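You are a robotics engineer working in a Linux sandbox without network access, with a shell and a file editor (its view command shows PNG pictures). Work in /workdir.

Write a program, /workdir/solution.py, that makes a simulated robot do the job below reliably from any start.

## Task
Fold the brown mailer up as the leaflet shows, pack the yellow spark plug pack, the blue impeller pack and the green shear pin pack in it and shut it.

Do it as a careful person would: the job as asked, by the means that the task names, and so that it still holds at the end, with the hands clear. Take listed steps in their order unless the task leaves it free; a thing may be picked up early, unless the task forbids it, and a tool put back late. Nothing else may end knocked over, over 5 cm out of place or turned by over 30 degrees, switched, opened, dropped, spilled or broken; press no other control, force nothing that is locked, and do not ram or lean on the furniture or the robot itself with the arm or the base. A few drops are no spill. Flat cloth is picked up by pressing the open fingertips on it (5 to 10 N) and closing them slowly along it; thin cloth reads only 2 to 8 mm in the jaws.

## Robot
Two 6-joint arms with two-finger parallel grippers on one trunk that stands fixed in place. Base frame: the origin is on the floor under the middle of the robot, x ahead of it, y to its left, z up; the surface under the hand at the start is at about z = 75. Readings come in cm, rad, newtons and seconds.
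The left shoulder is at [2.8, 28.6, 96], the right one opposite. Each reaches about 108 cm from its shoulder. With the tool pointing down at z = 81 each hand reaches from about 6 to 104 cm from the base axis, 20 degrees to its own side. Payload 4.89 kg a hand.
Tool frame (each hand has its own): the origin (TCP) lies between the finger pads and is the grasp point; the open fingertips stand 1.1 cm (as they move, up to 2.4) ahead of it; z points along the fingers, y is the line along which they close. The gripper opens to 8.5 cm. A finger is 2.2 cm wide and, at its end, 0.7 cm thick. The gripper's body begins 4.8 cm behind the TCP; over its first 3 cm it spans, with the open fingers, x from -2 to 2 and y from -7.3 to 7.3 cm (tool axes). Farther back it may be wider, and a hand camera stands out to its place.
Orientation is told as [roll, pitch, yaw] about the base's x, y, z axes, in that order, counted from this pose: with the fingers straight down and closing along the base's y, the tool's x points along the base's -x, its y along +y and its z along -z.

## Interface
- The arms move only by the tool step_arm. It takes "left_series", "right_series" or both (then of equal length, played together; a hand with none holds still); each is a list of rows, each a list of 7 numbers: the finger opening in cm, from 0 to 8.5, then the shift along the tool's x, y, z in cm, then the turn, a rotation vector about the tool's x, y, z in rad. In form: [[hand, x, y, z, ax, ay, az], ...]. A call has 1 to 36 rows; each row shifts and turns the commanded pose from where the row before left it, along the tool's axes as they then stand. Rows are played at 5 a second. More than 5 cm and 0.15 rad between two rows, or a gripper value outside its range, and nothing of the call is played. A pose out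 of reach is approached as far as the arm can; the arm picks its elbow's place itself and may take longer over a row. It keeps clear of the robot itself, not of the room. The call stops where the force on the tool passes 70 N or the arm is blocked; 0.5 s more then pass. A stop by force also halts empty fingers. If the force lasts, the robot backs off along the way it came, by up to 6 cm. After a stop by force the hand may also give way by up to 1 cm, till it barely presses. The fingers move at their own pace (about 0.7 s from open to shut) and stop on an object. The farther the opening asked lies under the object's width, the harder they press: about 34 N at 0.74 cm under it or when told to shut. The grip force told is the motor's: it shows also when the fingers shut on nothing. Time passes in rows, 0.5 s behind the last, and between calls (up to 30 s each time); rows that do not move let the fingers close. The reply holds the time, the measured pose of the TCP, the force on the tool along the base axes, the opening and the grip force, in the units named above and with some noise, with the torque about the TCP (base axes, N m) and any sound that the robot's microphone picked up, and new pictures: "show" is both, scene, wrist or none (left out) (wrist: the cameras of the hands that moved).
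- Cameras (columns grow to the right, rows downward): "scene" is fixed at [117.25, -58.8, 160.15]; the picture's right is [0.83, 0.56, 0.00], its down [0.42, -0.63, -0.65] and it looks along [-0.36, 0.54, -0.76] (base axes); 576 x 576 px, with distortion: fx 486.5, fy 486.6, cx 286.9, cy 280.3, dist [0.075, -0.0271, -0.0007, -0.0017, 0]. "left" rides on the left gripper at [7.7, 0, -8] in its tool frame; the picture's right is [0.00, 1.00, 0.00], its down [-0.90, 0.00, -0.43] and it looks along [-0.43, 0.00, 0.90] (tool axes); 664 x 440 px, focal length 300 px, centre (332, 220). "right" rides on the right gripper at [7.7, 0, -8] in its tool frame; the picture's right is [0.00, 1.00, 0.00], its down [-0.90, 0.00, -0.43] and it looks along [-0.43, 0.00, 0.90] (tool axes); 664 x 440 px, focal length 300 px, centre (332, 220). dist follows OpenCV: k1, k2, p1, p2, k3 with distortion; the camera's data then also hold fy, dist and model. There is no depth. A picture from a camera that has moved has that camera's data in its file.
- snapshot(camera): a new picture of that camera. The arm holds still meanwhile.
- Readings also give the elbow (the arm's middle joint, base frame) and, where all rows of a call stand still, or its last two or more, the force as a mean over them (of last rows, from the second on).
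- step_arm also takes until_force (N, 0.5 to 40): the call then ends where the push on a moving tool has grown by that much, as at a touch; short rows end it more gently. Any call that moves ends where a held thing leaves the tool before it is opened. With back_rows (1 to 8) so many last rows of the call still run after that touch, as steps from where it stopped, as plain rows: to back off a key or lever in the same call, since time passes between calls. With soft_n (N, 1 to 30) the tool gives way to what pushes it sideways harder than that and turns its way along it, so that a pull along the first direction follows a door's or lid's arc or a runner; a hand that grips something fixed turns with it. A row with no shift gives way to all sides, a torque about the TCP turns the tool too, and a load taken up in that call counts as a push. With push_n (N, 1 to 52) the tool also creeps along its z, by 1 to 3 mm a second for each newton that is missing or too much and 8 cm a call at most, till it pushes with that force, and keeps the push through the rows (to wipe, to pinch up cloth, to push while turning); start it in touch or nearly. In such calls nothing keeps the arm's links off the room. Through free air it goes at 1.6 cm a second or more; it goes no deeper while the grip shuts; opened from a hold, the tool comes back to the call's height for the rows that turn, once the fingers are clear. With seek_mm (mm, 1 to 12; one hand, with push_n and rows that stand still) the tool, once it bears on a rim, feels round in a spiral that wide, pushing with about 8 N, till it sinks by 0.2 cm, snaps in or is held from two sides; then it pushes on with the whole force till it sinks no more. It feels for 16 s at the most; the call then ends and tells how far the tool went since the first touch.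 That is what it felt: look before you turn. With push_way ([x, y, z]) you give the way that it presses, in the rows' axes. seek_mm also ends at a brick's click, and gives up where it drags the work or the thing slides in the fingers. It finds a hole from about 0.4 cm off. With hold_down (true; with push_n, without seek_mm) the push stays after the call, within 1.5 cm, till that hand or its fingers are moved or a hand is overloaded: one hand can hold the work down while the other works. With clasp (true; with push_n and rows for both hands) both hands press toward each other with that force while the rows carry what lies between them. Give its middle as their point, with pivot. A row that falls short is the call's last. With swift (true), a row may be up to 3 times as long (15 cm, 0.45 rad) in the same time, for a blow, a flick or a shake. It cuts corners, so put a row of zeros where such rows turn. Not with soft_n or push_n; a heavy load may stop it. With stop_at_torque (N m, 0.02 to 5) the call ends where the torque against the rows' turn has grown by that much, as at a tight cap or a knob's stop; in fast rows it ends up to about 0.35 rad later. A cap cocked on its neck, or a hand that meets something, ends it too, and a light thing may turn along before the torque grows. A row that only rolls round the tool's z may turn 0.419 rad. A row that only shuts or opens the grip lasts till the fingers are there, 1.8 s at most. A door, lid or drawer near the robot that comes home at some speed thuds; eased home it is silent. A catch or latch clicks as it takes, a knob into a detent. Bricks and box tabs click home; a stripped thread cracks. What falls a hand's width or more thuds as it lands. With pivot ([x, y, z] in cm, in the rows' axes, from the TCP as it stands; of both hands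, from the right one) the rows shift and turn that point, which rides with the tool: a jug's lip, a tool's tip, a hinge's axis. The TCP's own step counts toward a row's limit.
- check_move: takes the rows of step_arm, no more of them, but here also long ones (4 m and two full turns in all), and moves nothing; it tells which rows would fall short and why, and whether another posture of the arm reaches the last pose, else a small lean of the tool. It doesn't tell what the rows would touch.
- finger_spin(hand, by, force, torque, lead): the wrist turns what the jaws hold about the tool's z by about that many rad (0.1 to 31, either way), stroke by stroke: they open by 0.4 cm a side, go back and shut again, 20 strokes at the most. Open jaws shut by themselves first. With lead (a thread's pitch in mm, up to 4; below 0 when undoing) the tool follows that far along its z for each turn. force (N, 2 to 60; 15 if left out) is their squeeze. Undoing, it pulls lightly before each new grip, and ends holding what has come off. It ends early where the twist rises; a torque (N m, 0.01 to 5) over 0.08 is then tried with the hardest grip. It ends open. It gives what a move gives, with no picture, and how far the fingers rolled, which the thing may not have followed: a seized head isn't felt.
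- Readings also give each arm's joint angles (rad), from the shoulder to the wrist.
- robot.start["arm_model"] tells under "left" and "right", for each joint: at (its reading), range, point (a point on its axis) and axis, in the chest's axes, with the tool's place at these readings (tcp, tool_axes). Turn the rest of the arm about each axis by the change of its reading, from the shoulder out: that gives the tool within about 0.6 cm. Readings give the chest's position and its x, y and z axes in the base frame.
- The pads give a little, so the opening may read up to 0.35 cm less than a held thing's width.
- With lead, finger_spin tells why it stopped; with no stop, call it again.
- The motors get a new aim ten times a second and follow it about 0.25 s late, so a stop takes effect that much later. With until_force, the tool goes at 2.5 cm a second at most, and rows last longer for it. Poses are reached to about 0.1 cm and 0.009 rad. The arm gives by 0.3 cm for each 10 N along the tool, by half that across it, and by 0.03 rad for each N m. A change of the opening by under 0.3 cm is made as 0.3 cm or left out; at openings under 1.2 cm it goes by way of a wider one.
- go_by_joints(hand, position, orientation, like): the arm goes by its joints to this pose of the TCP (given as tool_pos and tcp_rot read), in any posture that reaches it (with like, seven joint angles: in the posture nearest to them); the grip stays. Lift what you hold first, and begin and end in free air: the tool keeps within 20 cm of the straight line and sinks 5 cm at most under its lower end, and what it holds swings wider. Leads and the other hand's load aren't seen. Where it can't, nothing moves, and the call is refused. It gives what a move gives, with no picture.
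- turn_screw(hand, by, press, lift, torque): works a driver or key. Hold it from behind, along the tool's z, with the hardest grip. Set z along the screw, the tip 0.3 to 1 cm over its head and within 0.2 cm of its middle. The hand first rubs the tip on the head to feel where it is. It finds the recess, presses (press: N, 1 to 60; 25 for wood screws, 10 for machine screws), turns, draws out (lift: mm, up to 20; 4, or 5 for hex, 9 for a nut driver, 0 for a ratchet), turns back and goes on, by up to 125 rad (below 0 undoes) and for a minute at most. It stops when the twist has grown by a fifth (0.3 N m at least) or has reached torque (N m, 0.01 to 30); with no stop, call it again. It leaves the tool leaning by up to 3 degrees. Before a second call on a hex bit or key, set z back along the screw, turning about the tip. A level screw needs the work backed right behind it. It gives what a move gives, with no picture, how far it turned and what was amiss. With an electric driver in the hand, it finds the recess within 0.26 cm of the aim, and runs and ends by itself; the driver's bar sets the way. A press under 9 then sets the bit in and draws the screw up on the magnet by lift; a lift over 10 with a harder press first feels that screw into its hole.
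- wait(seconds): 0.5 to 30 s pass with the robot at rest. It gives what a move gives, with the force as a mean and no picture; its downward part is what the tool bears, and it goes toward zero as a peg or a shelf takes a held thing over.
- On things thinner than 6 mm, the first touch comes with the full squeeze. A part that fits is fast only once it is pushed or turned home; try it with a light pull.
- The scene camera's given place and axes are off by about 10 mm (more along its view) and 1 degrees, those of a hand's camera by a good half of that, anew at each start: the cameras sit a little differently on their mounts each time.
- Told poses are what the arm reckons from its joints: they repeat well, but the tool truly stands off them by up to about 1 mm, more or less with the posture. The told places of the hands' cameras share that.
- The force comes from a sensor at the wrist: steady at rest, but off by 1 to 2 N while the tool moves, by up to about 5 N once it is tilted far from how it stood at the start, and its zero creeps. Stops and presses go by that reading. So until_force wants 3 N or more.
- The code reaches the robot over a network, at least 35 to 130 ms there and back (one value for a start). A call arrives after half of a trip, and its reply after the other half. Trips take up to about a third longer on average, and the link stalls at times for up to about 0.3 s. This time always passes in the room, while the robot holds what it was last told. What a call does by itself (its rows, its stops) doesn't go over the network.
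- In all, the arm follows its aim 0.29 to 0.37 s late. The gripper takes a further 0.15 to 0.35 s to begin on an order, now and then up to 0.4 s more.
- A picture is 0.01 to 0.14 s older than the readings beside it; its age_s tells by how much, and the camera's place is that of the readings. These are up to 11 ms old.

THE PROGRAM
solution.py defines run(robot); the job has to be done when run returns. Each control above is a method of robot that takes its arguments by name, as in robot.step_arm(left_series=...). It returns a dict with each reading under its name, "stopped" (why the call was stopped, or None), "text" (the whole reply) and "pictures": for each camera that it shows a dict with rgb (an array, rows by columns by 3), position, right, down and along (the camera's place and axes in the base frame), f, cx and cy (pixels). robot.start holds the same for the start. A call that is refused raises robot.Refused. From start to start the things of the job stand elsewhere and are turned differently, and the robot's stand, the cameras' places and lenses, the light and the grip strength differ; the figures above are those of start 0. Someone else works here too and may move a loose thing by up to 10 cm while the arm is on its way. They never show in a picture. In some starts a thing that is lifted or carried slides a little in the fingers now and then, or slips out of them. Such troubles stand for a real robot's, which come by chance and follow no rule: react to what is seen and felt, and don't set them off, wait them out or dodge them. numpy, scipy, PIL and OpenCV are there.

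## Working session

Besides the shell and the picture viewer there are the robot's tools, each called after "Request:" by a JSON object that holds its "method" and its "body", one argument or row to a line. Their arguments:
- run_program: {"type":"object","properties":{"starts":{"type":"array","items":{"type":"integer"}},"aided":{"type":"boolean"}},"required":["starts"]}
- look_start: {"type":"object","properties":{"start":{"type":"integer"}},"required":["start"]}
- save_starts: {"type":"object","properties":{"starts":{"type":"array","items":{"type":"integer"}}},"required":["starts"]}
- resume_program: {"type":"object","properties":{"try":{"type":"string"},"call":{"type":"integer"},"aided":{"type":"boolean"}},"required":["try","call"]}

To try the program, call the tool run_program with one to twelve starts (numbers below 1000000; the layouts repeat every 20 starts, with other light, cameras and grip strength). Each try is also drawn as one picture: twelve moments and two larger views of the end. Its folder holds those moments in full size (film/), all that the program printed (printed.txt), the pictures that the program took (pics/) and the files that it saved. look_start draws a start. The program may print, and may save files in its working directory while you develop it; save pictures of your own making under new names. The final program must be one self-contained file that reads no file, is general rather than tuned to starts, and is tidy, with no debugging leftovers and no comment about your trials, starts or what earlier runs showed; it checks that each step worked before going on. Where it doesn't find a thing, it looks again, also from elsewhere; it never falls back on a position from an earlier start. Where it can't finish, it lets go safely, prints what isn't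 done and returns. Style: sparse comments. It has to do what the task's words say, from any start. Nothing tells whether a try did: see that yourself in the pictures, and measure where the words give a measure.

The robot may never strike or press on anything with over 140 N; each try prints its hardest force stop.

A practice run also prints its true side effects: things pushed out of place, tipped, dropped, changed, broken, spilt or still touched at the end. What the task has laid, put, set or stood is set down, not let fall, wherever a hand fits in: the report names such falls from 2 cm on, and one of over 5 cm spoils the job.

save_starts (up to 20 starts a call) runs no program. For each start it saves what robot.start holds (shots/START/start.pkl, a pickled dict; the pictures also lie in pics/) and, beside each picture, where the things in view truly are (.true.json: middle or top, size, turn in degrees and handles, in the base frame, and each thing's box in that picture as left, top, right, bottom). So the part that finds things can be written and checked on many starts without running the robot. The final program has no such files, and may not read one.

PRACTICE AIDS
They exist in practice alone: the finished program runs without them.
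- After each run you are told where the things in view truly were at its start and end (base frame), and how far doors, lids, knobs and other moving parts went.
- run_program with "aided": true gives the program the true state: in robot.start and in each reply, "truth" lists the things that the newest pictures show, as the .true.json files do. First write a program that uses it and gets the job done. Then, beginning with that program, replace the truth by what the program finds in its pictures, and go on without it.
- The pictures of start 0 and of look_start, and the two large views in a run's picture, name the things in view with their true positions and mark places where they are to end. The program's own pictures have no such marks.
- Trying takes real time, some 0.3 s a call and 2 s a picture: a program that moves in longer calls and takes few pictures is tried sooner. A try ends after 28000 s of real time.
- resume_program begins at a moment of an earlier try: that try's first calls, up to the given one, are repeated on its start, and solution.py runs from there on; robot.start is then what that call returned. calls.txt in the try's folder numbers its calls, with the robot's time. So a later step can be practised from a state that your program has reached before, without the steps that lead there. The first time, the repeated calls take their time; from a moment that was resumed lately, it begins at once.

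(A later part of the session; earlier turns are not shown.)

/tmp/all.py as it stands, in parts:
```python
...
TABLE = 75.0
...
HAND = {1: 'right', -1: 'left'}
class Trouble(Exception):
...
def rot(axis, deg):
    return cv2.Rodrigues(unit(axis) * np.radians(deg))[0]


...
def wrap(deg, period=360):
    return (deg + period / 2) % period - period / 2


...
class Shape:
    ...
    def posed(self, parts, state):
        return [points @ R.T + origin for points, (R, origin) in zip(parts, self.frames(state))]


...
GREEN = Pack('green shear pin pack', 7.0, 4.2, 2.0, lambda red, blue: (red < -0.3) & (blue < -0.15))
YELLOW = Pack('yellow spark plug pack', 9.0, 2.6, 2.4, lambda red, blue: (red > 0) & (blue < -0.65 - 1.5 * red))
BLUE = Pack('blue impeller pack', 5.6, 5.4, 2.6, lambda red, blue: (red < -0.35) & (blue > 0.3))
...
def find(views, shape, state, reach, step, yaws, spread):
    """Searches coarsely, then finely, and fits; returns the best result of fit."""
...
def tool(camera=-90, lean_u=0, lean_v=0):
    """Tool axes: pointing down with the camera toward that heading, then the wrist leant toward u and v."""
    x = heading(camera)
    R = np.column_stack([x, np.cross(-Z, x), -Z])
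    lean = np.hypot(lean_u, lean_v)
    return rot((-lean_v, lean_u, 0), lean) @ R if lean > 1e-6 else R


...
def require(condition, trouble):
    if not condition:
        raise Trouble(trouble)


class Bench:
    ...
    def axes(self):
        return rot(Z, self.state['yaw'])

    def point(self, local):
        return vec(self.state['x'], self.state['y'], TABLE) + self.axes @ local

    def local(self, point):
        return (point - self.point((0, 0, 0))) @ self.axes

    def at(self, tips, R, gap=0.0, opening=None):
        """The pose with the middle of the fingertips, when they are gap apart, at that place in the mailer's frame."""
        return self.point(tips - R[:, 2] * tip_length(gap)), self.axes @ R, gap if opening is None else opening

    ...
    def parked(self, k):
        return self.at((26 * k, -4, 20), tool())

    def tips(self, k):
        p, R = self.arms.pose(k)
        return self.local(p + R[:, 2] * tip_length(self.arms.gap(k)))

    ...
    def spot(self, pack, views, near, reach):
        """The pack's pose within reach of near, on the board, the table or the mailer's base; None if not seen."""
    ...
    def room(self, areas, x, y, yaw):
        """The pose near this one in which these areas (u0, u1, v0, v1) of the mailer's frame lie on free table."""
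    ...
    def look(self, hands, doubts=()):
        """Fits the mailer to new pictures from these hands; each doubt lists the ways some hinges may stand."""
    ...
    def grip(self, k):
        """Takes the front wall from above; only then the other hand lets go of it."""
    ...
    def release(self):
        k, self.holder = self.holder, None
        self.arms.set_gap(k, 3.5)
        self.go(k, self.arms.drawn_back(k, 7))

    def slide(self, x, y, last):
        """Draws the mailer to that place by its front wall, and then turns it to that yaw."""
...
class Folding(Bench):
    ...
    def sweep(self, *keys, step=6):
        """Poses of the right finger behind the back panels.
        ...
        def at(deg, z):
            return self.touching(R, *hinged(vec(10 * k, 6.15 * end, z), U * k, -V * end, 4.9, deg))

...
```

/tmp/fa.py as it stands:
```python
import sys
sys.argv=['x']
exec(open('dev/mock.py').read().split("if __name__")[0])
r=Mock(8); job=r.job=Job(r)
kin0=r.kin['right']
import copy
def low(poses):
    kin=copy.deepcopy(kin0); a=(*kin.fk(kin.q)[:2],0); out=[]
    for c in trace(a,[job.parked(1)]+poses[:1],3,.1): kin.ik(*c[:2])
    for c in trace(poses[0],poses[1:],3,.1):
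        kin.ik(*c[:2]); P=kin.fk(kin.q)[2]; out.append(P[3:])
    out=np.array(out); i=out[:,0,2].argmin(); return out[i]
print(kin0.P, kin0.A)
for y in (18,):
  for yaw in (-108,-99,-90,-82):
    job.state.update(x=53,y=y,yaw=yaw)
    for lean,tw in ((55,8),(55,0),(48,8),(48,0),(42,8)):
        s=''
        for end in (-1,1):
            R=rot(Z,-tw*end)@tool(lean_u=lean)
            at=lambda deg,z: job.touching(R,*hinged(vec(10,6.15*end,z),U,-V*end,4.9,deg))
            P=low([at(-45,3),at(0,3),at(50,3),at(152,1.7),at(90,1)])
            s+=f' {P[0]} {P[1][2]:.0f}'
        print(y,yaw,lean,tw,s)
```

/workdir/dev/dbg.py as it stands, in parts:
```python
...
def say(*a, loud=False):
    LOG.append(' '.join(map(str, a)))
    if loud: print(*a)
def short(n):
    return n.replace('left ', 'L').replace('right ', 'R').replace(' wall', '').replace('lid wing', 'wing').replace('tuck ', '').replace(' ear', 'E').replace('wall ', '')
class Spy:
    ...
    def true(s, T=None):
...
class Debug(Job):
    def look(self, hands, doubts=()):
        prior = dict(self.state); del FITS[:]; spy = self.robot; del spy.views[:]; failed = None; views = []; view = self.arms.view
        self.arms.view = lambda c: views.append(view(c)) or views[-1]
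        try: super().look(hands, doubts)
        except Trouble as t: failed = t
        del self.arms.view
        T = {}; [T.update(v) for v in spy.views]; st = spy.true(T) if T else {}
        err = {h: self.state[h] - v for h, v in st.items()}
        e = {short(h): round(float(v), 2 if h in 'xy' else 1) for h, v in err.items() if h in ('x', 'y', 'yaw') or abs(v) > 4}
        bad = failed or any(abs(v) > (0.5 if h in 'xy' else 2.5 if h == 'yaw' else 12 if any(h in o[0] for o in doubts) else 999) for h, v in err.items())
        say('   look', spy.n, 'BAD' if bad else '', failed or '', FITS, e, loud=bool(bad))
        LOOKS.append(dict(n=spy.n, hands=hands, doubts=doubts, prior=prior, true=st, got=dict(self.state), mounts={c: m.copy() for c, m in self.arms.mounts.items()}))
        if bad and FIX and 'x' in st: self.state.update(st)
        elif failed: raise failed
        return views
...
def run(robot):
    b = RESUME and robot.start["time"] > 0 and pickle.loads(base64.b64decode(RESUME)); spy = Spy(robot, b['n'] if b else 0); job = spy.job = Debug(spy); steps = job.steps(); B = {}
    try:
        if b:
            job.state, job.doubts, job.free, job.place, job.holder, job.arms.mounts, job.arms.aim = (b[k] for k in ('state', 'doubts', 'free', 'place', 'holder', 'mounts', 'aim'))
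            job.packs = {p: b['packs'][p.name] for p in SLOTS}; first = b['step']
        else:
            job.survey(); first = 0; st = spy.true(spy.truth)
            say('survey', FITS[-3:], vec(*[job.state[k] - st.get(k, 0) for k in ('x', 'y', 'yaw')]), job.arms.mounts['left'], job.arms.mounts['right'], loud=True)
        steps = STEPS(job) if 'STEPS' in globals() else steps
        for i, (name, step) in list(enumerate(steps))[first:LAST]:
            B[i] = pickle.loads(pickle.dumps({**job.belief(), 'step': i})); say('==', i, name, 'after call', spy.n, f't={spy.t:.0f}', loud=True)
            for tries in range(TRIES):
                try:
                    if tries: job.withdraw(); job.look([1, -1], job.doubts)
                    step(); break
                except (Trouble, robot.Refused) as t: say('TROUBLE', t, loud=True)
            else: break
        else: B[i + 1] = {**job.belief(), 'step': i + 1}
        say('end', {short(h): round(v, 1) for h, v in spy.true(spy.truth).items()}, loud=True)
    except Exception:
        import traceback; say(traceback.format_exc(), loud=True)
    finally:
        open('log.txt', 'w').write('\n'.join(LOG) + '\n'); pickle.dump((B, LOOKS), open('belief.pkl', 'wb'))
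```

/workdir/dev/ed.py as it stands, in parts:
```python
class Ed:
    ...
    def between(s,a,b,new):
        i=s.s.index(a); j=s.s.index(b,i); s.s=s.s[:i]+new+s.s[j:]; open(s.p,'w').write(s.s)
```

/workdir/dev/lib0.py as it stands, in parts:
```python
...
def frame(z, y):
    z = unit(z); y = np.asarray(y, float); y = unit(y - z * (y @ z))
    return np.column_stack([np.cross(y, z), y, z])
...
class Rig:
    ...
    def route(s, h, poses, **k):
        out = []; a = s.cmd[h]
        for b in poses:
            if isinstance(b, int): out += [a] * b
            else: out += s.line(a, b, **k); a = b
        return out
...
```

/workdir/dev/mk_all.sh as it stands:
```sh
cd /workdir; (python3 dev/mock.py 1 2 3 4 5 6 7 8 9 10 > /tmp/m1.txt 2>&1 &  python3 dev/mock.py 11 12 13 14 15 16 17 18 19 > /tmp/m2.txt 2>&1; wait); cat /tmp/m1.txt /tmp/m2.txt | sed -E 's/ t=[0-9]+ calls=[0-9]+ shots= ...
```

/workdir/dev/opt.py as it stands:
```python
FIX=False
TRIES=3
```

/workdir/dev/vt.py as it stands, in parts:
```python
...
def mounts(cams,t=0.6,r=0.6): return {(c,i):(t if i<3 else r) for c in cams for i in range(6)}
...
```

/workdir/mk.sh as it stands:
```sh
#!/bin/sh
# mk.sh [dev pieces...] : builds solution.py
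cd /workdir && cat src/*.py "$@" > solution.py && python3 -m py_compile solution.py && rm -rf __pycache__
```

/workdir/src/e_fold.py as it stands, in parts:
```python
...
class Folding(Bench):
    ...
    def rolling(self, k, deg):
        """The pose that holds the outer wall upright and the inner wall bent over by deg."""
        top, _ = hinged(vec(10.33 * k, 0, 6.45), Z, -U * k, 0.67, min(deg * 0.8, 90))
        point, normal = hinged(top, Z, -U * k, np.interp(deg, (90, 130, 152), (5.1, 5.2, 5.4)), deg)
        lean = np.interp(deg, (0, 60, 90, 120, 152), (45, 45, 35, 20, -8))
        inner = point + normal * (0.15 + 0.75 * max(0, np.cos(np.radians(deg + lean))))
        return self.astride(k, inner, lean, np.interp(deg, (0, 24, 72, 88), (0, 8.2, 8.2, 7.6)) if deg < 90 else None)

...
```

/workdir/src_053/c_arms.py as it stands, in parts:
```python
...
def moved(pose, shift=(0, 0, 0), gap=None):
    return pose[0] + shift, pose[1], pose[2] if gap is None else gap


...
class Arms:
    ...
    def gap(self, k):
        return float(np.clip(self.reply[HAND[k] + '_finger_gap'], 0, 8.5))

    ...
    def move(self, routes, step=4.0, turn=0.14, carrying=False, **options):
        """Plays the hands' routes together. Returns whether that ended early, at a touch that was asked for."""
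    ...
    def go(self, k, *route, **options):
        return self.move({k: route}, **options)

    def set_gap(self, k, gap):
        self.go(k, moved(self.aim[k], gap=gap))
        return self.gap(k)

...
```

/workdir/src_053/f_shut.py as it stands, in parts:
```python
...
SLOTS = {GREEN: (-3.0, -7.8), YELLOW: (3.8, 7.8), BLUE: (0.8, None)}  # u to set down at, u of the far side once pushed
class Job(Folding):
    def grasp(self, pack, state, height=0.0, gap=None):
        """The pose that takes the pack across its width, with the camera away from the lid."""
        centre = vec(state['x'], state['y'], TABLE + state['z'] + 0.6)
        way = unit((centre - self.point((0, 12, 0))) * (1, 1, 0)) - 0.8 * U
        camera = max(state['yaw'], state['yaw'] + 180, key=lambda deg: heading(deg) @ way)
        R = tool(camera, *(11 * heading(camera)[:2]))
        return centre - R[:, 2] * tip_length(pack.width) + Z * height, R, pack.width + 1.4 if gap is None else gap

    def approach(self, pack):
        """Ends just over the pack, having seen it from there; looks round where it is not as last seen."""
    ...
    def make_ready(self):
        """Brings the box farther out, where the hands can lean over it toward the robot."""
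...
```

```bash
cd /workdir && cat > /tmp/fb.py <<'EOF'
exec(open('/tmp/fa.py').read().split("print(kin0.P")[0])
for x,y in ((50,37),(55,44),(53,30),(52,26)):
  s=''
  for yaw in (-106,-90,-80):
    job.state.update(x=x,y=y,yaw=yaw)
    R=tool(lean_u=55)
    P=low([job.at((16,24,10),R),job.at((10.7,26.2,.8),R),job.at((6,26.2,.8),R)])
    Q=low(job.sweep((90, 6.5, 8.2, 22, 0),(115,6.5,8.2,0,0),(156,6.5,8.2,0,0)))
    s+=f' {P[0].round(1)}{Q[0].round(1)} |'
  print(x,y,s)
EOF
python3 /tmp/fb.py
```

```text
50 37  [ 66.6 -11.5  84.2][46.  -5.8 86.4] | [74.6 -5.9 85.6][51.9 -7.8 87.7] | [72.5 -6.9 64.1][55.7 -7.8 89.1] |
55 44  [72.5 -4.5 84. ][51.4  1.4 86.3] | [74.9 -2.1 77.8][57.6 -0.6 87.5] | [70.2 -2.9 64.1][61.5 -0.7 88.8] |
53 30  [ 67.7 -18.5  84.6][ 46.9 -13.3  86.7] | [ 75.8 -12.9  86.3][ 52.7 -15.1  88.4] | [80.  -8.4 87.9][ 56.6 -14.9  90.2] |
52 26  [ 65.8 -22.4  84.9][ 45.1 -17.5  86.9] | [ 74.  -16.8  86.7][ 50.7 -19.1  88.8] | [ 78.4 -12.2  88.3][ 54.6 -18.9  90.7] |
```

```bash
cd /workdir && python3 - <<'EOF'
import sys; sys.path.insert(0,'dev'); from ed import Ed
e=Ed('e_fold.py')
e("for force in 12.5, 14, 15.5, 17, None:","for force in 14, 15, 16.5, 18, None:")
e.between("        self.go(k, *[moved(self.arms.aim[k], self.axes @ (rot(-U, deg)","    def sweep(",
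'''        route = [moved(self.arms.aim[k], self.axes @ (rot(-U, deg) @ arm - arm)) for deg in range(3, 46, 3)]
        route += [moved(route[-1], self.axes @ V * by) for by in (0.4, 0.8, 1.1)]
        self.go(k, *route, 2, self.at((4 * k, -15, 6.5), tool()))

    @staticmethod
    def behind(back=0):
        """The right hand's axes at the back panels; the slight turn keeps its forearm up off the packs."""
        return rot(-U, back) @ rot(Z, max(0, 10 - back / 2)) @ tool(lean_u=53)

''')
e("R = rot(-U, back) @ tool(lean_u=55)","R = self.behind(back)")
e("        R = tool(lean_u=55)\n        self.grip(-1)","        R = self.behind()\n        self.grip(-1)")
e("self.at((11, 26.2, 5), R), self.at((10.7, 26.2, 0.8), R), 1,\n                self.at((6, 26.2, 0.8), R), step=3)",
  "self.at((11.2, 26.6, 5), R), self.at((10.9, 26.6, 0.8), R), 1,\n                self.at((6.4, 25.9, 0.8), R), step=3)")
e("(9, 19.8, 6, 0, 3.4), (24, 19.8, 6.2, 0, 3.2), (75","(9, 19.8, 6.4, 0, 3), (24, 19.8, 6.4, 0, 3), (75")
e("self.at((19, 12, 9), rot(-U, 25) @ R),\n                self.at((26, -2, 20), R))","self.at((19, 12, 9), self.behind(25)),\n                self.at((26, -2, 20), tool(lean_u=55)))")
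e("            self.go(k, *[self.rolling(k, deg) for deg in (6, 12, 18, 24, 24, *range(32, 89, 8))])",
  "            self.go(k, *[self.rolling(k, 2, gap) for gap in np.linspace(1, 8.2, 9)], 3,\n                    *[self.rolling(k, deg) for deg in range(8, 89, 8)])")
e("def rolling(self, k, deg):","def rolling(self, k, deg, gap=8.2):")
e("np.interp(deg, (90, 130, 152), (5.1, 5.2, 5.4))","np.interp(deg, (0, 45, 90, 130, 152), (4, 5.1, 5.1, 5.2, 5.4))")
e("np.interp(deg, (0, 24, 72, 88), (0, 8.2, 8.2, 7.6)) if deg < 90","np.interp(deg, (72, 88), (gap, 7.6)) if deg < 90")
e("        for z, gap in (0.8, squeeze), (0.8, 1.3), (0.8, 0.75), (0.4, 1.3), (0.4, 0.75), (0.1, 1.3), (0.1, 0):",
  "        for z, gap in (0.8, squeeze), *product((0.5, 0.1, -0.3), (1.3, 0.75)), (-0.6, 1.3), (-0.6, 0):")
e=Ed('c_arms.py')
e("if 'held thing left' in stopped and not carrying:","if 'held thing left' in stopped and (not carrying or self.gap(1) > self.aim[1][2] + 0.4):")
e("step, turn, **options)\n                raise","step, turn, carrying, **options)\n                raise")
e=Ed('f_shut.py')
e("SLOTS = {GREEN: (-3.0, -7.8), YELLOW: (3.8, 7.8), BLUE: (0.8, None)}  # u to set down at, u of the far side once pushed",
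  "SLOTS = {GREEN: (-3.0, -1), YELLOW: (3.8, 1), BLUE: (0.8, 0)}  # the u to set down at, and the side to push toward")
e.between("            stays = seen and max(","    def make_ready(",
'''            stays = False
            if seen:
                turned = wrap(seen['yaw'] - state['yaw'], 90 if pack.length - pack.width < 0.5 else 180)
                seen['yaw'] = state['yaw'] + turned
                stays = max(abs(seen['x'] - state['x']), abs(seen['y'] - state['y']), abs(turned) / 8) < 1.5
            if stays and near:
                return
            state, near = seen, stays
        raise Trouble(f'the {pack.name} does not lie still')

    def outline(self, pack):
        """The pack's corners, as last seen, in the mailer's frame."""
        return self.local(pack.posed(pack.corners, self.packs[pack])[0])

    def is_packed(self, pack):
        return self.packs[pack] is not None and np.all(abs(self.outline(pack) - 0.3 * V) < (9, 5.5, 4))

    def pack(self, pack):
        self.doubts = []
        u, side = SLOTS[pack]
        if self.holder:
            self.shift(*self.room([(-13, 15, -8, 9), (-20, 20, 9, 22)], 53, min(self.place[1], 21), -90))
        self.approach(pack)
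        place = self.outline(pack).mean(0)
        if 10 < place[0] < 18.5 and abs(place[1]) < 12:
            self.go(1, moved(self.arms.aim[1], Z * 12), self.parked(1))
            self.shift(*self.point(U * (place[0] - 21))[:2], self.state['yaw'])
            self.approach(pack)
        if self.is_packed(pack) and (side == 0 or min(self.outline(pack)[:, 0] * side) > -0.5):
            near = min(self.outline(pack)[:, 0] * side)
            self.go(1, moved(self.arms.aim[1], Z * 5), self.at((0, 0, 10), tool(lean_v=-11)))
        else:
            self.pick(pack)
            self.set_down(pack, u)
            near = u * side - pack.width / 2
        if side:
            start, end, R = (near - 2) * side, (6.8 - pack.width) * side, tool(lean_v=-11)
            self.go(1, self.at((start, 0.35, 4.2), R), 3, self.at((start, 0.35, 1), R), 1,
                    self.at((end, 0.35, 1), R), 2, self.at((end - side * 0.6, 0.35, 1), R), step=1.5)
        self.go(1, moved(self.arms.aim[1], Z * 6), self.at((0, -1, 14), tool(lean_v=-11), 6))
        self.packs[pack] = self.spot(pack, self.look([1]), self.state, 12)
        self.go(1, self.at((20, -3, 14), tool(lean_v=-11), 6))
        require(self.is_packed(pack), f'the {pack.name} does not lie in the mailer')

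    def pick(self, pack):
        state, squeeze = self.packs[pack], pack.width - 0.8
        self.go(1, self.grasp(pack, state, 3.5))
        if self.go(1, self.grasp(pack, state), step=0.5, until_force=8):
            require(self.tips(1)[2] < state['z'] + 1.5, 'a finger landed on something')
            self.go(1, moved(self.arms.aim[1], Z * 0.15))
        self.picked = moved(self.arms.aim[1], gap=squeeze)
        require(-0.45 < self.arms.set_gap(1, squeeze) - pack.width < 0.9, f'the {pack.name} is not in the fingers')

    def set_down(self, pack, u):
        """Lifts the held pack, sees how it sits in the fingers, and lowers it till it bears on the base."""
        def at(u, v, z):
            return self.at((u, v, z), tool(lean_v=-11), pack.width, self.picked[2])

        halt = (u, -1.5, 4) if abs(self.tips(1)[0]) < 10 else (20, -2, 5.5)
        self.go(1, moved(self.picked, Z * 2), moved(self.picked, Z * 4), at(*halt), 1, carrying=True)
        require(self.arms.gap(1) > self.picked[2] + 0.3, f'the {pack.name} slipped out')
        x, y, z = self.point(halt - Z * 0.6)
        held = {'x': x, 'y': y, 'z': z - TABLE, 'yaw': self.state['yaw'] + 90}
        spread = {'x': 1, 'y': 1, 'z': 0.5, 'yaw': 1}
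        seen, agree, _ = find(self.look([1, -1])[:1], pack, held, 3, 1, [held['yaw']], spread)
        v = 0.35 - (self.axes[:2, 1] @ (seen['x'] - x, seen['y'] - y) if agree > 15 else 0)
        over = [at(18.5, v, 9), at(u + 1, v, 9), at(u, v, 8.5)] if halt[0] > 10 else []
        self.go(1, *over, 1, *[at(u, v, z) for z in (7, 5.5, 4.2, 3.2) if z < 4 or over], carrying=True)
        self.go(1, at(u, v, 0.5), step=0.3, until_force=4, carrying=True)
        require(self.tips(1)[2] < 2.4, f'the {pack.name} does not go down')
        self.picked = None
        self.arms.set_gap(1, pack.width + 0.7)
        self.go(1, moved(self.arms.aim[1], Z * 3), 1, step=1.5)

    def shift(self, x, y, yaw):
        self.grip(-1)
        self.slide(x, y, yaw)
        self.release()
        self.move({k: [self.parked(k)] for k in HAND})

''')
e.between("        self.grip(-1)\n        self.slide(*self.room([(-13, 13","        self.look([1, -1])\n\n    def on_lid",
"        self.shift(*self.room([(-13, 13, -8, 9), (-20, 20, 9, 22)], 61, min(self.place[1], 14), -106))\n")
e("for tries in range(4):","for tries in range(6):")
EOF
sh dev/mk_all.sh; grep -h over /tmp/m1.txt | sed 's/np.float64//g' | cut -c1-200
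```

```text
1 start [  53    9 -121] fold [ 52  12 -90] shut [  60   13 -106] over (-10, 'tuck_flap:10') place [ 53.  13. -90.] board 49 -24 {}
2 start [ 46   17 -73] fold [ 52  19 -90] shut [  61   14.   -105] over (-8, 'side_wall:84') place [ 53.  20. -90.] board 51 -17 {}
3 start [ 52  18 -89] fold [ 52  17 -90] shut [  61.     13 -106] over (-2, 'side_wall:84') place [ 53.  18. -90.] board 53 -23 {}
4 start [  47   10 -116] fold [ 52  14 -90] shut [  61.     14.   -106] over (-8, 'side_wall:84') place [ 53.  15. -90.] board 51 -22 {}
5 start [ 53    8 -66 ] fold [ 53  12 -90] shut [  60   13.   -106] over (-10, 'tuck_flap:10') place [ 53.  13. -90.] board 60 -24 {}
6 start [ 57  31 -63] fold [  55   43 -107] shut [  62.     28.   -106] over (-2, 'side_wall:84') place [  54.     38.   -107] board 58 0 {'rback_w': (np.float64(85), 73, -6), 'rears': (np.float64(87)
7 start [ 47  26 -92] fold [ 53  29 -99] shut [  61   14.   -106.  ] over (-9, 'side_wall:84') place [ 54.    30.   -99] board 46 -8 {'rback_w': (np.float64(87), 73, -17), 'rears': (np.float64(87), 48
8 start [  52    30 -103] fold [  58   29 -106] shut [  61   22.   -106] over (-7, 'side_wall:84') place [  53.     30.   -106] board 56 -8 {'rback_w': (np.float64(87), 74, -19), 'rears': (np.float64(
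9 start [ 45  22 -76] fold [ 52  25 -94] shut [  61   14.   -105] over (-5, 'side_wall:84') place [ 53.    26.   -94] board 48 -11 {'rback_w': (np.float64(88), 74, -19), 'rears': (np.float64(88), 48, 
10 start [ 51  18 -93] fold [ 52  17 -90] shut [  61   14.   -106] over (-2, 'side_wall:84') place [ 53.  18. -90.] board 58 -22 {}
11 start [  50   16 -108] fold [ 52  17 -90] shut [  61.     14.   -106] over (2, 'side_wall:84') place [ 53.  18. -90.] board 54 -24 {}
12 start [ 51  23 -43] fold [ 52  27 -95] shut [  61   13 -106] over (-2, 'side_wall:84') place [ 53.    28.   -95] board 45 -10 {'rback_w': (np.float64(88), 74, -17), 'rears': (np.float64(88), 48, -1
13 start [ 52  14 -62] fold [ 52  21 -90] shut [  61.   14. -106.] over (-9, 'side_wall:84') place [ 53.  19. -90.] board 63 -17 {}
14 start [ 53  14 -68] fold [ 52  16 -90] shut [  60   14.   -106.  ] over (-2, 'side_wall:84') place [ 53.  17. -90.] board 60 -24 {}
15 start [  51     4 -126 ] fold [ 52   6 -89] shut [  60    7.   -106] over (-2, 'side_wall:84') place [ 53.   7. -90.] board 50 -30 {}
16 start [ 53  10.   -65] fold [ 52  12 -90] shut [  60   13 -106] over (-9, 'tuck_flap:10') place [ 53.  13. -90.] board 56 -24 {}
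17 start [ 54   6 -53 ] fold [ 52  15 -90] shut [  60   14.   -105] over (-4, 'side_wall:84') place [ 53.  16. -90.] board 60 -23 {}
18 start [  47   20 -105] fold [ 52  24 -90] shut [  61   14.   -105] over (-9, 'side_wall:84') place [ 53.  25. -90.] board 50 -14 {}
19 start [ 46   17 -51] fold [ 52  23 -90] shut [  61   14.   -105] over (-5, 'side_wall:84') place [ 53.  24. -90.] board 55 -17 {} 
over (-10, 'tuck_flap:10') place [ 53.  13. -90.] board 49 -24 {}
over (-8, 'side_wall:84') place [ 53.  20. -90.] board 51 -17 {}
over (-2, 'side_wall:84') place [ 53.  18. -90.] board 53 -23 {}
over (-8, 'side_wall:84') place [ 53.  15. -90.] board 51 -22 {}
over (-10, 'tuck_flap:10') place [ 53.  13. -90.] board 60 -24 {}
over (-2, 'side_wall:84') place [  54.     38.   -107.84] board 58 0 {'rback_w': ((85.6), 73, -6), 'rears': ((87.1), 47, -4)}
over (-9, 'side_wall:84') place [ 54.    30.   -99.05] board 46 -8 {'rback_w': ((87.7), 73, -17), 'rears': ((87.8), 48, -14)}
over (-7, 'side_wall:84') place [  53.     30.   -106.23] board 56 -8 {'rback_w': ((87.0), 74, -19), 'rears': ((87.4), 44, -14)}
over (-5, 'side_wall:84') place [ 53.    26.   -94.26] board 48 -11 {'rback_w': ((88.9), 74, -19), 'rears': ((88.5), 48, -19)}
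over (-2, 'side_wall:84') place [ 53.  18. -90.] board 58 -22 {}
```

```bash
cd /workdir && python3 - <<'EOF'
s=open('dev/dbg.py').read()
s=s.replace("f't={spy.t:.0f}', loud=True)","f't={spy.t:.0f}')").replace("job.arms.mounts['right'], loud=True)","job.arms.mounts['right'])")
s=s.replace("say('TROUBLE', t, loud=True)","say('TROUBLE', i, spy.n, str(t)[:110], loud=True)").replace("e, loud=bool(bad))","e)")
s=s.replace("say('end', {short(h): round(v, 1) for h, v in spy.true(spy.truth).items()}, loud=True)","say('end', {short(h): round(v, 1) for h, v in spy.true(spy.truth).items()}); print('end', max(B), round(spy.t))")
open('dev/dbg.py','w').write(s)
EOF
printf 'FIX=False\nTRIES=4\n' > dev/opt.py; ./mk.sh dev/dbg.py dev/opt.py
```

```text
(no output)
```

Request:
{"method": "run_program", "body": {
  "starts": [42,43,46,47,48,49,50,51,52,53,54,56],
  "aided": true
}}

```text
start 42: the program ran to its end; ended at 720 s after 365 calls; force stops 0; side effects: none; picture: runs/054_start42/film.png
truly, at the start (base frame, cm): brown mailer middle [46.2, 17.7, 75.1], turned -74.0 degrees; yellow spark plug pack middle [59.5, -17.5, 77.1], turned -91.0 degrees; brown mailer inside top [46.6, 17.8, 75.3], turned -74.0 degrees; blue impeller pack middle [52.5, -17.3, 77.2], turned -91.0 degrees; green shear pin pack middle [44.5, -17.2, 76.9], turned -91.0 degrees; brown mailer back wall middle [55.2, 20.3, 75.1], turned to -0.0 degrees (shut 90.0, open 0.0); brown mailer lid middle [63.9, 22.9, 75.1], turned to -0.0 degrees (shut 90.0, open 0.0); brown mailer left back ear middle [51.4, 32.5, 75.1], turned to 0.0 degrees (shut 90.0, open 0.0); brown mailer left lid wing middle [60.8, 34.0, 75.1], turned to 0.0 degrees (shut 90.0, open 0.0); brown mailer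 tuck flap middle [72.4, 25.4, 75.1], turned to -0.0 degrees (shut 90.0, open 0.0); brown mailer right lid wing middle [67.3, 11.9, 75.1], turned to 0.0 degrees (shut 90.0, open 0.0); brown mailer right back ear middle [58.6, 8.1, 75.1], turned to 0.0 degrees (shut 90.0, open 0.0); brown mailer left outer wall middle [42.4, 30.7, 75.1], turned to 0.0 degrees (shut 90.0, open 0.0); brown mailer left wall top middle [41.5, 34.0, 75.1], turned to 0.0 degrees (shut 90.0, open 0.0); spares board middle [51.0, -17.3, 75.4], turned -91.0 degrees; used spark plug middle [62.4, -49.5, 79.4], turned -180.0 degrees
truly, at the end (base frame, cm): brown mailer right wall top middle [54.7, 6.6, 81.5], turned to 81.1 degrees (shut 90.0, open 0.0); brown mailer left wall top middle [60.3, 25.8, 81.5], turned to 89.9 degrees (shut 90.0, open 0.0); spares board middle [51.0, -17.3, 75.4], turned -91.0 degrees; brown mailer right outer wall middle [54.6, 6.3, 78.3], turned to 89.6 degrees (shut 90.0, open 0.0); brown mailer left outer wall middle [60.4, 26.1, 78.3], turned to 89.6 degrees (shut 90.0, open 0.0); brown mailer right inner wall middle [54.8, 6.9, 78.5], turned to 98.2 degrees (shut 90.0, open 0.0); brown mailer right lid wing middle [54.9, 7.3, 79.0], turned to 89.0 degrees (shut 90.0, open 0.0); brown mailer left lid wing middle [60.1, 25.1, 79.0], turned to 88.9 degrees (shut 90.0, open 0.0); brown mailer left inner wall middle [60.2, 25.5, 78.4], turned to 89.6 degrees (shut 90.0, open 0.0); brown mailer lid middle [57.5, 16.2, 81.3], turned to 90.3 degrees (shut 90.0, open 0.0); brown mailer tuck flap middle [51.8, 17.9, 78.3], turned to 89.4 degrees (shut 90.0, open 0.0); brown mailer front wall middle [51.5, 17.9, 78.3], turned to 89.1 degrees (shut 90.0, open 0.0);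 brown mailer back wall middle [63.3, 14.5, 78.3], turned to 91.2 degrees (shut 90.0, open 0.0); mailer leaflet middle [91.1, 19.5, 88.3], turned -93.0 degrees
truly, parts that move: brown mailer back wall turns from 90 (shut) to 0 (open) degrees: -0 at the start, -0 to 144.2 on the way, 91.2 at the end; brown mailer lid turns from 90 (shut) to 0 (open) degrees: -0 at the start, -0 to 90.3 on the way, 90.3 at the end; brown mailer left back ear turns from 90 (shut) to 0 (open) degrees: 0 at the start, -25.1 to 150 on the way, 89.6 at the end; brown mailer left lid wing turns from 90 (shut) to 0 (open) degrees: 0 at the start, 0 to 90.7 on the way, 88.9 at the end; brown mailer tuck flap turns from 90 (shut) to 0 (open) degrees: -0 at the start, -0.5 to 111.9 on the way, 89.4 at the end; brown mailer right lid wing turns from 90 (shut) to 0 (open) degrees: 0 at the start, 0 to 89.5 on the way, 89 at the end; brown mailer right back ear turns from 90 (shut) to 0 (open) degrees: 0 at the start, -23.7 to 150.1 on the way, 89.6 at the end; brown mailer left outer wall turns from 90 (shut) to 0 (open) degrees: 0 at the start, 0 to 90.4 on the way, 89.6 at the end
TROUBLE 0 35 the front wall does not stand
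TROUBLE 0 61 the front wall does not stand
TROUBLE 0 87 the front wall does not stand
end 13 720

start 43: the program ran to its end; ended at 544 s after 277 calls; force stops 0; side effects: none; picture: runs/054_start43/film.png
truly, at the start (base frame, cm): brown mailer middle [52.9, 18.7, 75.1], turned -90.0 degrees; yellow spark plug pack middle [45.0, -23.7, 77.1], turned 94.0 degrees; brown mailer inside top [53.3, 18.7, 75.3], turned -90.0 degrees; blue impeller pack middle [51.9, -23.2, 77.2], turned 94.0 degrees; green shear pin pack middle [59.9, -22.6, 76.9], turned 94.0 degrees; spares board middle [53.4, -23.1, 75.4], turned 94.0 degrees; brown mailer left back ear middle [62.0, 31.5, 75.1], turned to 0.0 degrees (shut 90.0, open 0.0); brown mailer left lid wing middle [71.4, 30.3, 75.1], turned to 0.0 degrees (shut 90.0, open 0.0); brown mailer back wall middle [62.2, 18.7, 75.1], turned to -0.0 degrees (shut 90.0, open 0.0); brown mailer lid middle [71.4, 18.8, 75.1], turned to 0.0 degrees (shut 90.0, open 0.0); brown mailer left outer wall middle [52.8, 32.2, 75.1], turned to 0.0 degrees (shut 90.0, open 0.0); brown mailer tuck flap middle [80.1, 18.9, 75.1], turned to -0.0 degrees (shut 90.0, open 0.0); brown mailer left wall top middle [52.8, 35.7, 75.1], turned to 0.0 degrees (shut 90.0, open 0.0); brown mailer left inner wall middle [52.8, 39.1, 75.1], turned to 0.0 degrees (shut 90.0, open 0.0); brown mailer right lid wing middle [71.5, 7.3, 75.1], turned to 0.0 degrees (shut 90.0, open 0.0); brown mailer right back ear middle [62.2, 6.0, 75.1], turned to 0.0 degrees (shut 90.0, open 0.0)
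truly, at the end (base frame, cm): brown mailer right wall top middle [58.2, 4.9, 81.5], turned to 81.9 degrees (shut 90.0, open 0.0); brown mailer left wall top middle [64.1, 24.1, 81.5], turned to 79.5 degrees (shut 90.0, open 0.0); brown mailer right outer wall middle [58.1, 4.6, 78.3], turned to 89.6 degrees (shut 90.0, open 0.0); brown mailer right lid wing middle [58.4, 5.7, 79.0], turned to 89.0 degrees (shut 90.0, open 0.0); brown mailer right inner wall middle [58.3, 5.3, 78.4], turned to 97.4 degrees (shut 90.0, open 0.0); brown mailer left outer wall middle [64.2, 24.4, 78.3], turned to 89.7 degrees (shut 90.0, open 0.0); brown mailer left lid wing middle [63.8, 23.4, 79.0], turned to 89.0 degrees (shut 90.0, open 0.0); brown mailer left inner wall middle [63.9, 23.7, 78.5], turned to 99.8 degrees (shut 90.0, open 0.0); spares board middle [53.4, -23.1, 75.4], turned 94.0 degrees; brown mailer lid middle [61.2, 14.5, 81.3], turned to 89.9 degrees (shut 90.0, open 0.0); brown mailer tuck flap middle [55.5, 16.2, 78.4], turned to 89.7 degrees (shut 90.0, open 0.0); brown mailer front wall middle [55.2, 16.3, 78.3], turned to 89.2 degrees (shut 90.0, open 0.0); brown mailer back wall middle [67.0, 12.7, 78.3], turned to 91.2 degrees (shut 90.0, open 0.0); mailer leaflet middle [95.1, 9.4, 88.3], turned -99.0 degrees
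truly, parts that move: brown mailer left back ear turns from 90 (shut) to 0 (open) degrees: 0 at the start, -25 to 146.8 on the way, 89.6 at the end; brown mailer left lid wing turns from 90 (shut) to 0 (open) degrees: 0 at the start, 0 to 90.9 on the way, 89 at the end; brown mailer back wall turns from 90 (shut) to 0 (open) degrees: -0 at the start, -0 to 146.5 on the way, 91.2 at the end; brown mailer lid turns from 90 (shut) to 0 (open) degrees: 0 at the start, 0 to 89.9 on the way, 89.9 at the end; brown mailer left outer wall turns from 90 (shut) to 0 (open) degrees: 0 at the start, 0 to 90.4 on the way, 89.7 at the end; brown mailer tuck flap turns from 90 (shut) to 0 (open) degrees: -0 at the start, -1 to 110.9 on the way, 89.7 at the end; brown mailer left wall top turns from 90 (shut) to 0 (open) degrees: 0 at the start, -0.5 to 80.4 on the way, 79.5 at the end; brown mailer left inner wall turns from 90 (shut) to 0 (open) degrees: 0 at the start, 0 to 117.3 on the way, 99.8 at the end
end 13 544

start 46: the program ran to its end; ended at 528 s after 276 calls; force stops 0; side effects: none; picture: runs/054_start46/film.png
truly, at the start (base frame, cm): brown mailer middle [57.8, 31.9, 75.1], turned -64.0 degrees; yellow spark plug pack middle [49.5, 0.7, 77.1], turned 81.0 degrees; brown mailer inside top [58.2, 32.1, 75.3], turned -64.0 degrees; blue impeller pack middle [56.4, -0.3, 77.2], turned 81.0 degrees; green shear pin pack middle [64.3, -1.5, 76.9], turned 81.0 degrees; brown mailer left wall top middle [50.4, 47.2, 75.1], turned to 0.0 degrees (shut 90.0, open 0.0); brown mailer left outer wall middle [51.9, 44.1, 75.1], turned to 0.0 degrees (shut 90.0, open 0.0); brown mailer left inner wall middle [48.9, 50.3, 75.1], turned to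 0.0 degrees (shut 90.0, open 0.0); brown mailer left back ear middle [60.5, 47.4, 75.1], turned to 0.0 degrees (shut 90.0, open 0.0); brown mailer left front ear middle [44.0, 39.4, 75.1], turned to -0.0 degrees (shut 90.0, open 0.0); spares board middle [57.9, -0.5, 75.4], turned 81.0 degrees; brown mailer front wall middle [49.5, 27.9, 75.1], turned to 0.0 degrees (shut 90.0, open 0.0); brown mailer back wall middle [66.2, 36.0, 75.1], turned to -0.0 degrees (shut 90.0, open 0.0); brown mailer left lid wing middle [69.4, 50.4, 75.1], turned to 0.0 degrees (shut 90.0, open 0.0); brown mailer lid middle [74.4, 40.0, 75.1], turned to 0.0 degrees (shut 90.0, open 0.0); brown mailer right front ear middle [55.1, 16.5, 75.1], turned to -0.0 degrees (shut 90.0, open 0.0)
truly, at the end (base frame, cm): spares board middle [57.9, -0.5, 75.4], turned 81.0 degrees; brown mailer right wall top middle [61.4, 17.3, 81.5], turned to 81.3 degrees (shut 90.0, open 0.0); brown mailer left wall top middle [67.1, 36.5, 81.5], turned to 79.4 degrees (shut 90.0, open 0.0); brown mailer right outer wall middle [61.3, 17.0, 78.3], turned to 89.6 degrees (shut 90.0, open 0.0); brown mailer left outer wall middle [67.2, 36.9, 78.3], turned to 89.7 degrees (shut 90.0, open 0.0); brown mailer right lid wing middle [61.6, 18.1, 79.0], turned to 89.0 degrees (shut 90.0, open 0.0); brown mailer right inner wall middle [61.5, 17.7, 78.5], turned to 97.9 degrees (shut 90.0, open 0.0); brown mailer left lid wing middle [66.8, 35.8, 79.0], turned to 89.0 degrees (shut 90.0, open 0.0); brown mailer left inner wall middle [67.0, 36.2, 78.5], turned to 99.8 degrees (shut 90.0, open 0.0); brown mailer lid middle [64.3, 26.9, 81.3], turned to 89.9 degrees (shut 90.0, open 0.0); brown mailer tuck flap middle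 [58.6, 28.6, 78.4], turned to 89.7 degrees (shut 90.0, open 0.0); brown mailer front wall middle [58.3, 28.7, 78.3], turned to 89.2 degrees (shut 90.0, open 0.0); brown mailer back wall middle [70.1, 25.2, 78.3], turned to 91.1 degrees (shut 90.0, open 0.0)
truly, parts that move: brown mailer left wall top turns from 90 (shut) to 0 (open) degrees: 0 at the start, -0.5 to 80.4 on the way, 79.4 at the end; brown mailer left outer wall turns from 90 (shut) to 0 (open) degrees: 0 at the start, 0 to 90.4 on the way, 89.7 at the end; brown mailer left inner wall turns from 90 (shut) to 0 (open) degrees: 0 at the start, 0 to 117.1 on the way, 99.8 at the end; brown mailer left back ear turns from 90 (shut) to 0 (open) degrees: 0 at the start, -22.4 to 148.9 on the way, 89.6 at the end; brown mailer left front ear turns from 90 (shut) to 0 (open) degrees: -0 at the start, -25 to 147.6 on the way, 89.6 at the end; brown mailer front wall turns from 90 (shut) to 0 (open) degrees: 0 at the start, 0 to 145.4 on the way, 89.2 at the end; brown mailer back wall turns from 90 (shut) to 0 (open) degrees: -0 at the start, -0 to 91.2 on the way, 91.1 at the end; brown mailer left lid wing turns from 90 (shut) to 0 (open) degrees: 0 at the start, 0 to 89.9 on the way, 89 at the end
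end 13 528

start 47: the program ran to its end; ended at 558 s after 280 calls; force stops 0; side effects: none; picture: runs/054_start47/film.png
truly, at the start (base frame, cm): brown mailer middle [47.7, 26.1, 75.1], turned -92.0 degrees; yellow spark plug pack middle [54.3, -7.5, 77.1], turned -86.0 degrees; brown mailer inside top [48.1, 26.0, 75.3], turned -92.0 degrees; blue impeller pack middle [47.3, -8.0, 77.2], turned -86.0 degrees; green shear pin pack middle [39.3, -8.5, 76.9], turned -86.0 degrees; brown mailer left lid wing middle [66.6, 36.9, 75.1], turned to 0.0 degrees (shut 90.0, open 0.0); brown mailer left back ear middle [57.3, 38.4, 75.1], turned to 0.0 degrees (shut 90.0, open 0.0); brown mailer lid middle [66.1, 25.4, 75.1], turned to -0.0 degrees (shut 90.0, open 0.0); brown mailer back wall middle [57.0, 25.7, 75.1], turned to -0.0 degrees (shut 90.0, open 0.0); brown mailer left outer wall middle [48.2, 39.6, 75.1], turned to 0.0 degrees (shut 90.0, open 0.0); brown mailer left wall top middle [48.3, 43.0, 75.1], turned to 0.0 degrees (shut 90.0, open 0.0); brown mailer left inner wall middle [48.4, 46.5, 75.1], turned to 0.0 degrees (shut 90.0, open 0.0); brown mailer tuck flap middle [74.9, 25.0, 75.1], turned to -0.0 degrees (shut 90.0, open 0.0); mailer leaflet middle [89.5, 31.8, 88.3], turned -89.0 degrees; brown mailer right lid wing middle [65.7, 13.8, 75.1], turned to 0.0 degrees (shut 90.0, open 0.0); brown mailer left front ear middle [39.0, 39.1, 75.1], turned to -0.0 degrees (shut 90.0, open 0.0)
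truly, at the end (base frame, cm): spares board middle [45.8, -8.1, 75.4], turned -86.0 degrees; brown mailer right wall top middle [53.3, 4.8, 81.5], turned to 90.0 degrees (shut 90.0, open 0.0); brown mailer left wall top middle [59.3, 23.9, 81.5], turned to 80.1 degrees (shut 90.0, open 0.0); brown mailer right outer wall middle [53.2, 4.4, 78.3], turned to 89.6 degrees (shut 90.0, open 0.0); brown mailer left outer wall middle [59.4, 24.2, 78.3], turned to 89.6 degrees (shut 90.0, open 0.0); brown mailer right lid wing middle [53.5, 5.5, 78.9], turned to 89.0 degrees (shut 90.0, open 0.0); brown mailer right inner wall middle [53.4, 5.1, 78.4], turned to 89.4 degrees (shut 90.0, open 0.0); brown mailer left inner wall middle [59.2, 23.5, 78.5], turned to 99.2 degrees (shut 90.0, open 0.0); brown mailer left lid wing middle [59.1, 23.2, 78.9], turned to 89.0 degrees (shut 90.0, open 0.0); brown mailer lid middle [56.3, 14.3, 81.3], turned to 90.3 degrees (shut 90.0, open 0.0); brown mailer tuck flap middle [50.7, 16.1, 78.3], turned to 89.3 degrees (shut 90.0, open 0.0); brown mailer front wall middle [50.4, 16.2, 78.3], turned to 89.1 degrees (shut 90.0, open 0.0); brown mailer back wall middle [62.1, 12.5, 78.3], turned to 91.2 degrees (shut 90.0, open 0.0); mailer leaflet middle [89.5, 31.8, 88.3], turned -89.0 degrees; used spark plug middle [62.4, -39.5, 79.4], turned 180.0 degrees; spark plug block middle [62.4, -39.5, 76.5], turned 180.0 degrees
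truly, parts that move: brown mailer left lid wing turns from 90 (shut) to 0 (open) degrees: 0 at the start, 0 to 90.4 on the way, 89 at the end; brown mailer left back ear turns from 90 (shut) to 0 (open) degrees: 0 at the start, -24.1 to 149.4 on the way, 89.6 at the end; brown mailer lid turns from 90 (shut) to 0 (open) degrees: -0 at the start, -0 to 90.3 on the way, 90.3 at the end; brown mailer back wall turns from 90 (shut) to 0 (open) degrees: -0 at the start, -0 to 143.9 on the way, 91.2 at the end; brown mailer left outer wall turns from 90 (shut) to 0 (open) degrees: 0 at the start, 0 to 90.4 on the way, 89.6 at the end; brown mailer left wall top turns from 90 (shut) to 0 (open) degrees: 0 at the start, -0.5 to 88.8 on the way, 80.1 at the end; brown mailer left inner wall turns from 90 (shut) to 0 (open) degrees: 0 at the start, 0 to 103.7 on the way, 99.2 at the end; brown mailer tuck flap turns from 90 (shut) to 0 (open) degrees: -0 at the start, -1 to 111.9 on the way, 89.3 at the end
end 13 558

start 48: the program ran to its end; ended at 53 s after 40 calls; force stops 0; side effects: none; picture: runs/054_start48/film.png
truly, at the start (base frame, cm): brown mailer middle [52.8, 30.9, 75.1], turned -103.0 degrees; yellow spark plug pack middle [65.0, -8.4, 77.1], turned -90.0 degrees; brown mailer inside top [53.2, 30.8, 75.3], turned -103.0 degrees; blue impeller pack middle [58.0, -8.4, 77.2], turned -90.0 degrees; green shear pin pack middle [50.0, -8.5, 76.9], turned -90.0 degrees; brown mailer front wall middle [43.8, 33.0, 75.1], turned to 0.0 degrees (shut 90.0, open 0.0); brown mailer back wall middle [61.9, 28.7, 75.1], turned to -0.0 degrees (shut 90.0, open 0.0); brown mailer left outer wall middle [55.9, 44.0, 75.1], turned to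 0.0 degrees (shut 90.0, open 0.0); brown mailer left front ear middle [46.8, 45.4, 75.1], turned to -0.0 degrees (shut 90.0, open 0.0); used spark plug middle [67.4, -39.5, 79.4], turned 180.0 degrees; brown mailer right outer wall middle [49.7, 17.7, 75.1], turned to 0.0 degrees (shut 90.0, open 0.0); spares board middle [56.5, -8.4, 75.4], turned -90.0 degrees; used spark plug middle [71.0, -39.5, 79.4], turned 180.0 degrees; brown mailer right front ear middle [41.0, 20.6, 75.1], turned to -0.0 degrees (shut 90.0, open 0.0); brown mailer left wall top middle [56.7, 47.4, 75.1], turned to 0.0 degrees (shut 90.0, open 0.0); brown mailer left back ear middle [64.7, 41.1, 75.1], turned to 0.0 degrees (shut 90.0, open 0.0)
truly, at the end (base frame, cm): brown mailer middle [52.8, 30.9, 75.1], turned -103.0 degrees; yellow spark plug pack middle [65.0, -8.4, 77.1], turned -90.0 degrees; brown mailer inside top [53.2, 30.8, 75.3], turned -103.0 degrees; blue impeller pack middle [58.0, -8.4, 77.2], turned -90.0 degrees; green shear pin pack middle [50.0, -8.5, 76.9], turned -90.0 degrees; used spark plug middle [67.4, -39.5, 79.4], turned 180.0 degrees; used spark plug middle [71.0, -39.5, 79.4], turned 180.0 degrees; brown mailer back wall middle [61.9, 28.7, 75.1], turned to -0.0 degrees (shut 90.0, open 0.0); spark plug block middle [67.4, -39.5, 76.5], turned 180.0 degrees; brown mailer lid middle [70.8, 26.6, 75.1], turned to -0.0 degrees (shut 90.0, open 0.0); brown mailer left back ear middle [64.7, 41.1, 75.1], turned to 0.0 degrees (shut 90.0, open 0.0); brown mailer right back ear middle [58.8, 16.4, 75.1], turned to 0.0 degrees (shut 90.0, open 0.0); brown mailer left outer wall middle [55.9, 44.0, 75.1], turned to 0.0 degrees (shut 90.0, open 0.0); brown mailer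 left lid wing middle [73.5, 37.8, 75.1], turned to 0.0 degrees (shut 90.0, open 0.0); brown mailer right outer wall middle [49.7, 17.7, 75.1], turned to 0.0 degrees (shut 90.0, open 0.0); brown mailer front wall middle [43.8, 33.0, 75.1], turned to 0.0 degrees (shut 90.0, open 0.0)
truly, parts that move: brown mailer front wall turns from 90 (shut) to 0 (open) degrees: 0 at the start, 0 to 0 on the way, 0 at the end; brown mailer back wall turns from 90 (shut) to 0 (open) degrees: -0 at the start, -0 to -0 on the way, -0 at the end; brown mailer left outer wall turns from 90 (shut) to 0 (open) degrees: 0 at the start, 0 to 0 on the way, 0 at the end; brown mailer left front ear turns from 90 (shut) to 0 (open) degrees: -0 at the start, -0 to -0 on the way, -0 at the end; brown mailer right outer wall turns from 90 (shut) to 0 (open) degrees: 0 at the start, 0 to 0 on the way, 0 at the end; brown mailer right front ear turns from 90 (shut) to 0 (open) degrees: -0 at the start, -0 to -0 on the way, -0 at the end; brown mailer left wall top turns from 90 (shut) to 0 (open) degrees: 0 at the start, 0 to 0 on the way, 0 at the end; brown mailer left back ear turns from 90 (shut) to 0 (open) degrees: 0 at the start, 0 to 0 on the way, 0 at the end
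Traceback (most recent call last):
  File "solution.py", line 1236, in run
    job.survey(); first = 0; st = spy.true(spy.truth)
    ~~~~~~~~~~^^
  File "solution.py", line 524, in survey
    raise Trouble('the flat mailer is not in sight')
<run_path>.Trouble: the flat mailer is not in sight

start 49: the program ran to its end; ended at 559 s after 281 calls; force stops 0; side effects: none; picture: runs/054_start49/film.png
truly, at the start (base frame, cm): brown mailer middle [45.9, 22.9, 75.1], turned -77.0 degrees; yellow spark plug pack middle [39.9, -10.3, 77.1], turned 88.0 degrees; brown mailer inside top [46.3, 23.0, 75.3], turned -77.0 degrees; blue impeller pack middle [46.9, -10.5, 77.2], turned 88.0 degrees; green shear pin pack middle [54.9, -10.8, 76.9], turned 88.0 degrees; brown mailer back wall middle [54.9, 25.1, 75.1], turned to -0.0 degrees (shut 90.0, open 0.0); brown mailer lid middle [63.8, 27.2, 75.1], turned to -0.0 degrees (shut 90.0, open 0.0); brown mailer left back ear middle [51.8, 37.4, 75.1], turned to 0.0 degrees (shut 90.0, open 0.0); brown mailer left lid wing middle [61.2, 38.5, 75.1], turned to 0.0 degrees (shut 90.0, open 0.0); brown mailer left outer wall middle [42.7, 36.0, 75.1], turned to 0.0 degrees (shut 90.0, open 0.0); brown mailer right back ear middle [57.8, 12.7, 75.1], turned to 0.0 degrees (shut 90.0, open 0.0); brown mailer left wall top middle [41.9, 39.4, 75.1], turned to 0.0 degrees (shut 90.0, open 0.0); brown mailer tuck flap middle [72.3, 29.3, 75.1], turned to -0.0 degrees (shut 90.0, open 0.0); brown mailer right lid wing middle [66.6, 16.0, 75.1], turned to 0.0 degrees (shut 90.0, open 0.0); spares board middle [48.4, -10.6, 75.4], turned 88.0 degrees; brown mailer left inner wall middle [41.1, 42.8,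 75.1], turned to 0.0 degrees (shut 90.0, open 0.0)
truly, at the end (base frame, cm): spares board middle [48.4, -10.6, 75.4], turned 88.0 degrees; brown mailer right wall top middle [52.5, 9.5, 81.5], turned to 81.6 degrees (shut 90.0, open 0.0); brown mailer left wall top middle [58.0, 28.8, 81.5], turned to 86.8 degrees (shut 90.0, open 0.0); brown mailer right outer wall middle [52.4, 9.2, 78.3], turned to 89.6 degrees (shut 90.0, open 0.0); brown mailer left outer wall middle [58.1, 29.1, 78.3], turned to 89.6 degrees (shut 90.0, open 0.0); brown mailer right inner wall middle [52.6, 9.9, 78.4], turned to 97.7 degrees (shut 90.0, open 0.0); brown mailer right lid wing middle [52.7, 10.3, 78.9], turned to 89.0 degrees (shut 90.0, open 0.0); brown mailer left lid wing middle [57.8, 28.0, 78.9], turned to 89.0 degrees (shut 90.0, open 0.0); brown mailer left inner wall middle [57.9, 28.4, 78.4], turned to 92.6 degrees (shut 90.0, open 0.0); brown mailer lid middle [55.3, 19.1, 81.3], turned to 90.5 degrees (shut 90.0, open 0.0); brown mailer front wall middle [49.3, 20.8, 78.3], turned to 89.1 degrees (shut 90.0, open 0.0); brown mailer tuck flap middle [49.6, 20.8, 78.3], turned to 89.1 degrees (shut 90.0, open 0.0); brown mailer back wall middle [61.1, 17.5, 78.3], turned to 91.2 degrees (shut 90.0, open 0.0); mailer leaflet middle [89.6, 26.6, 88.3], turned -91.0 degrees
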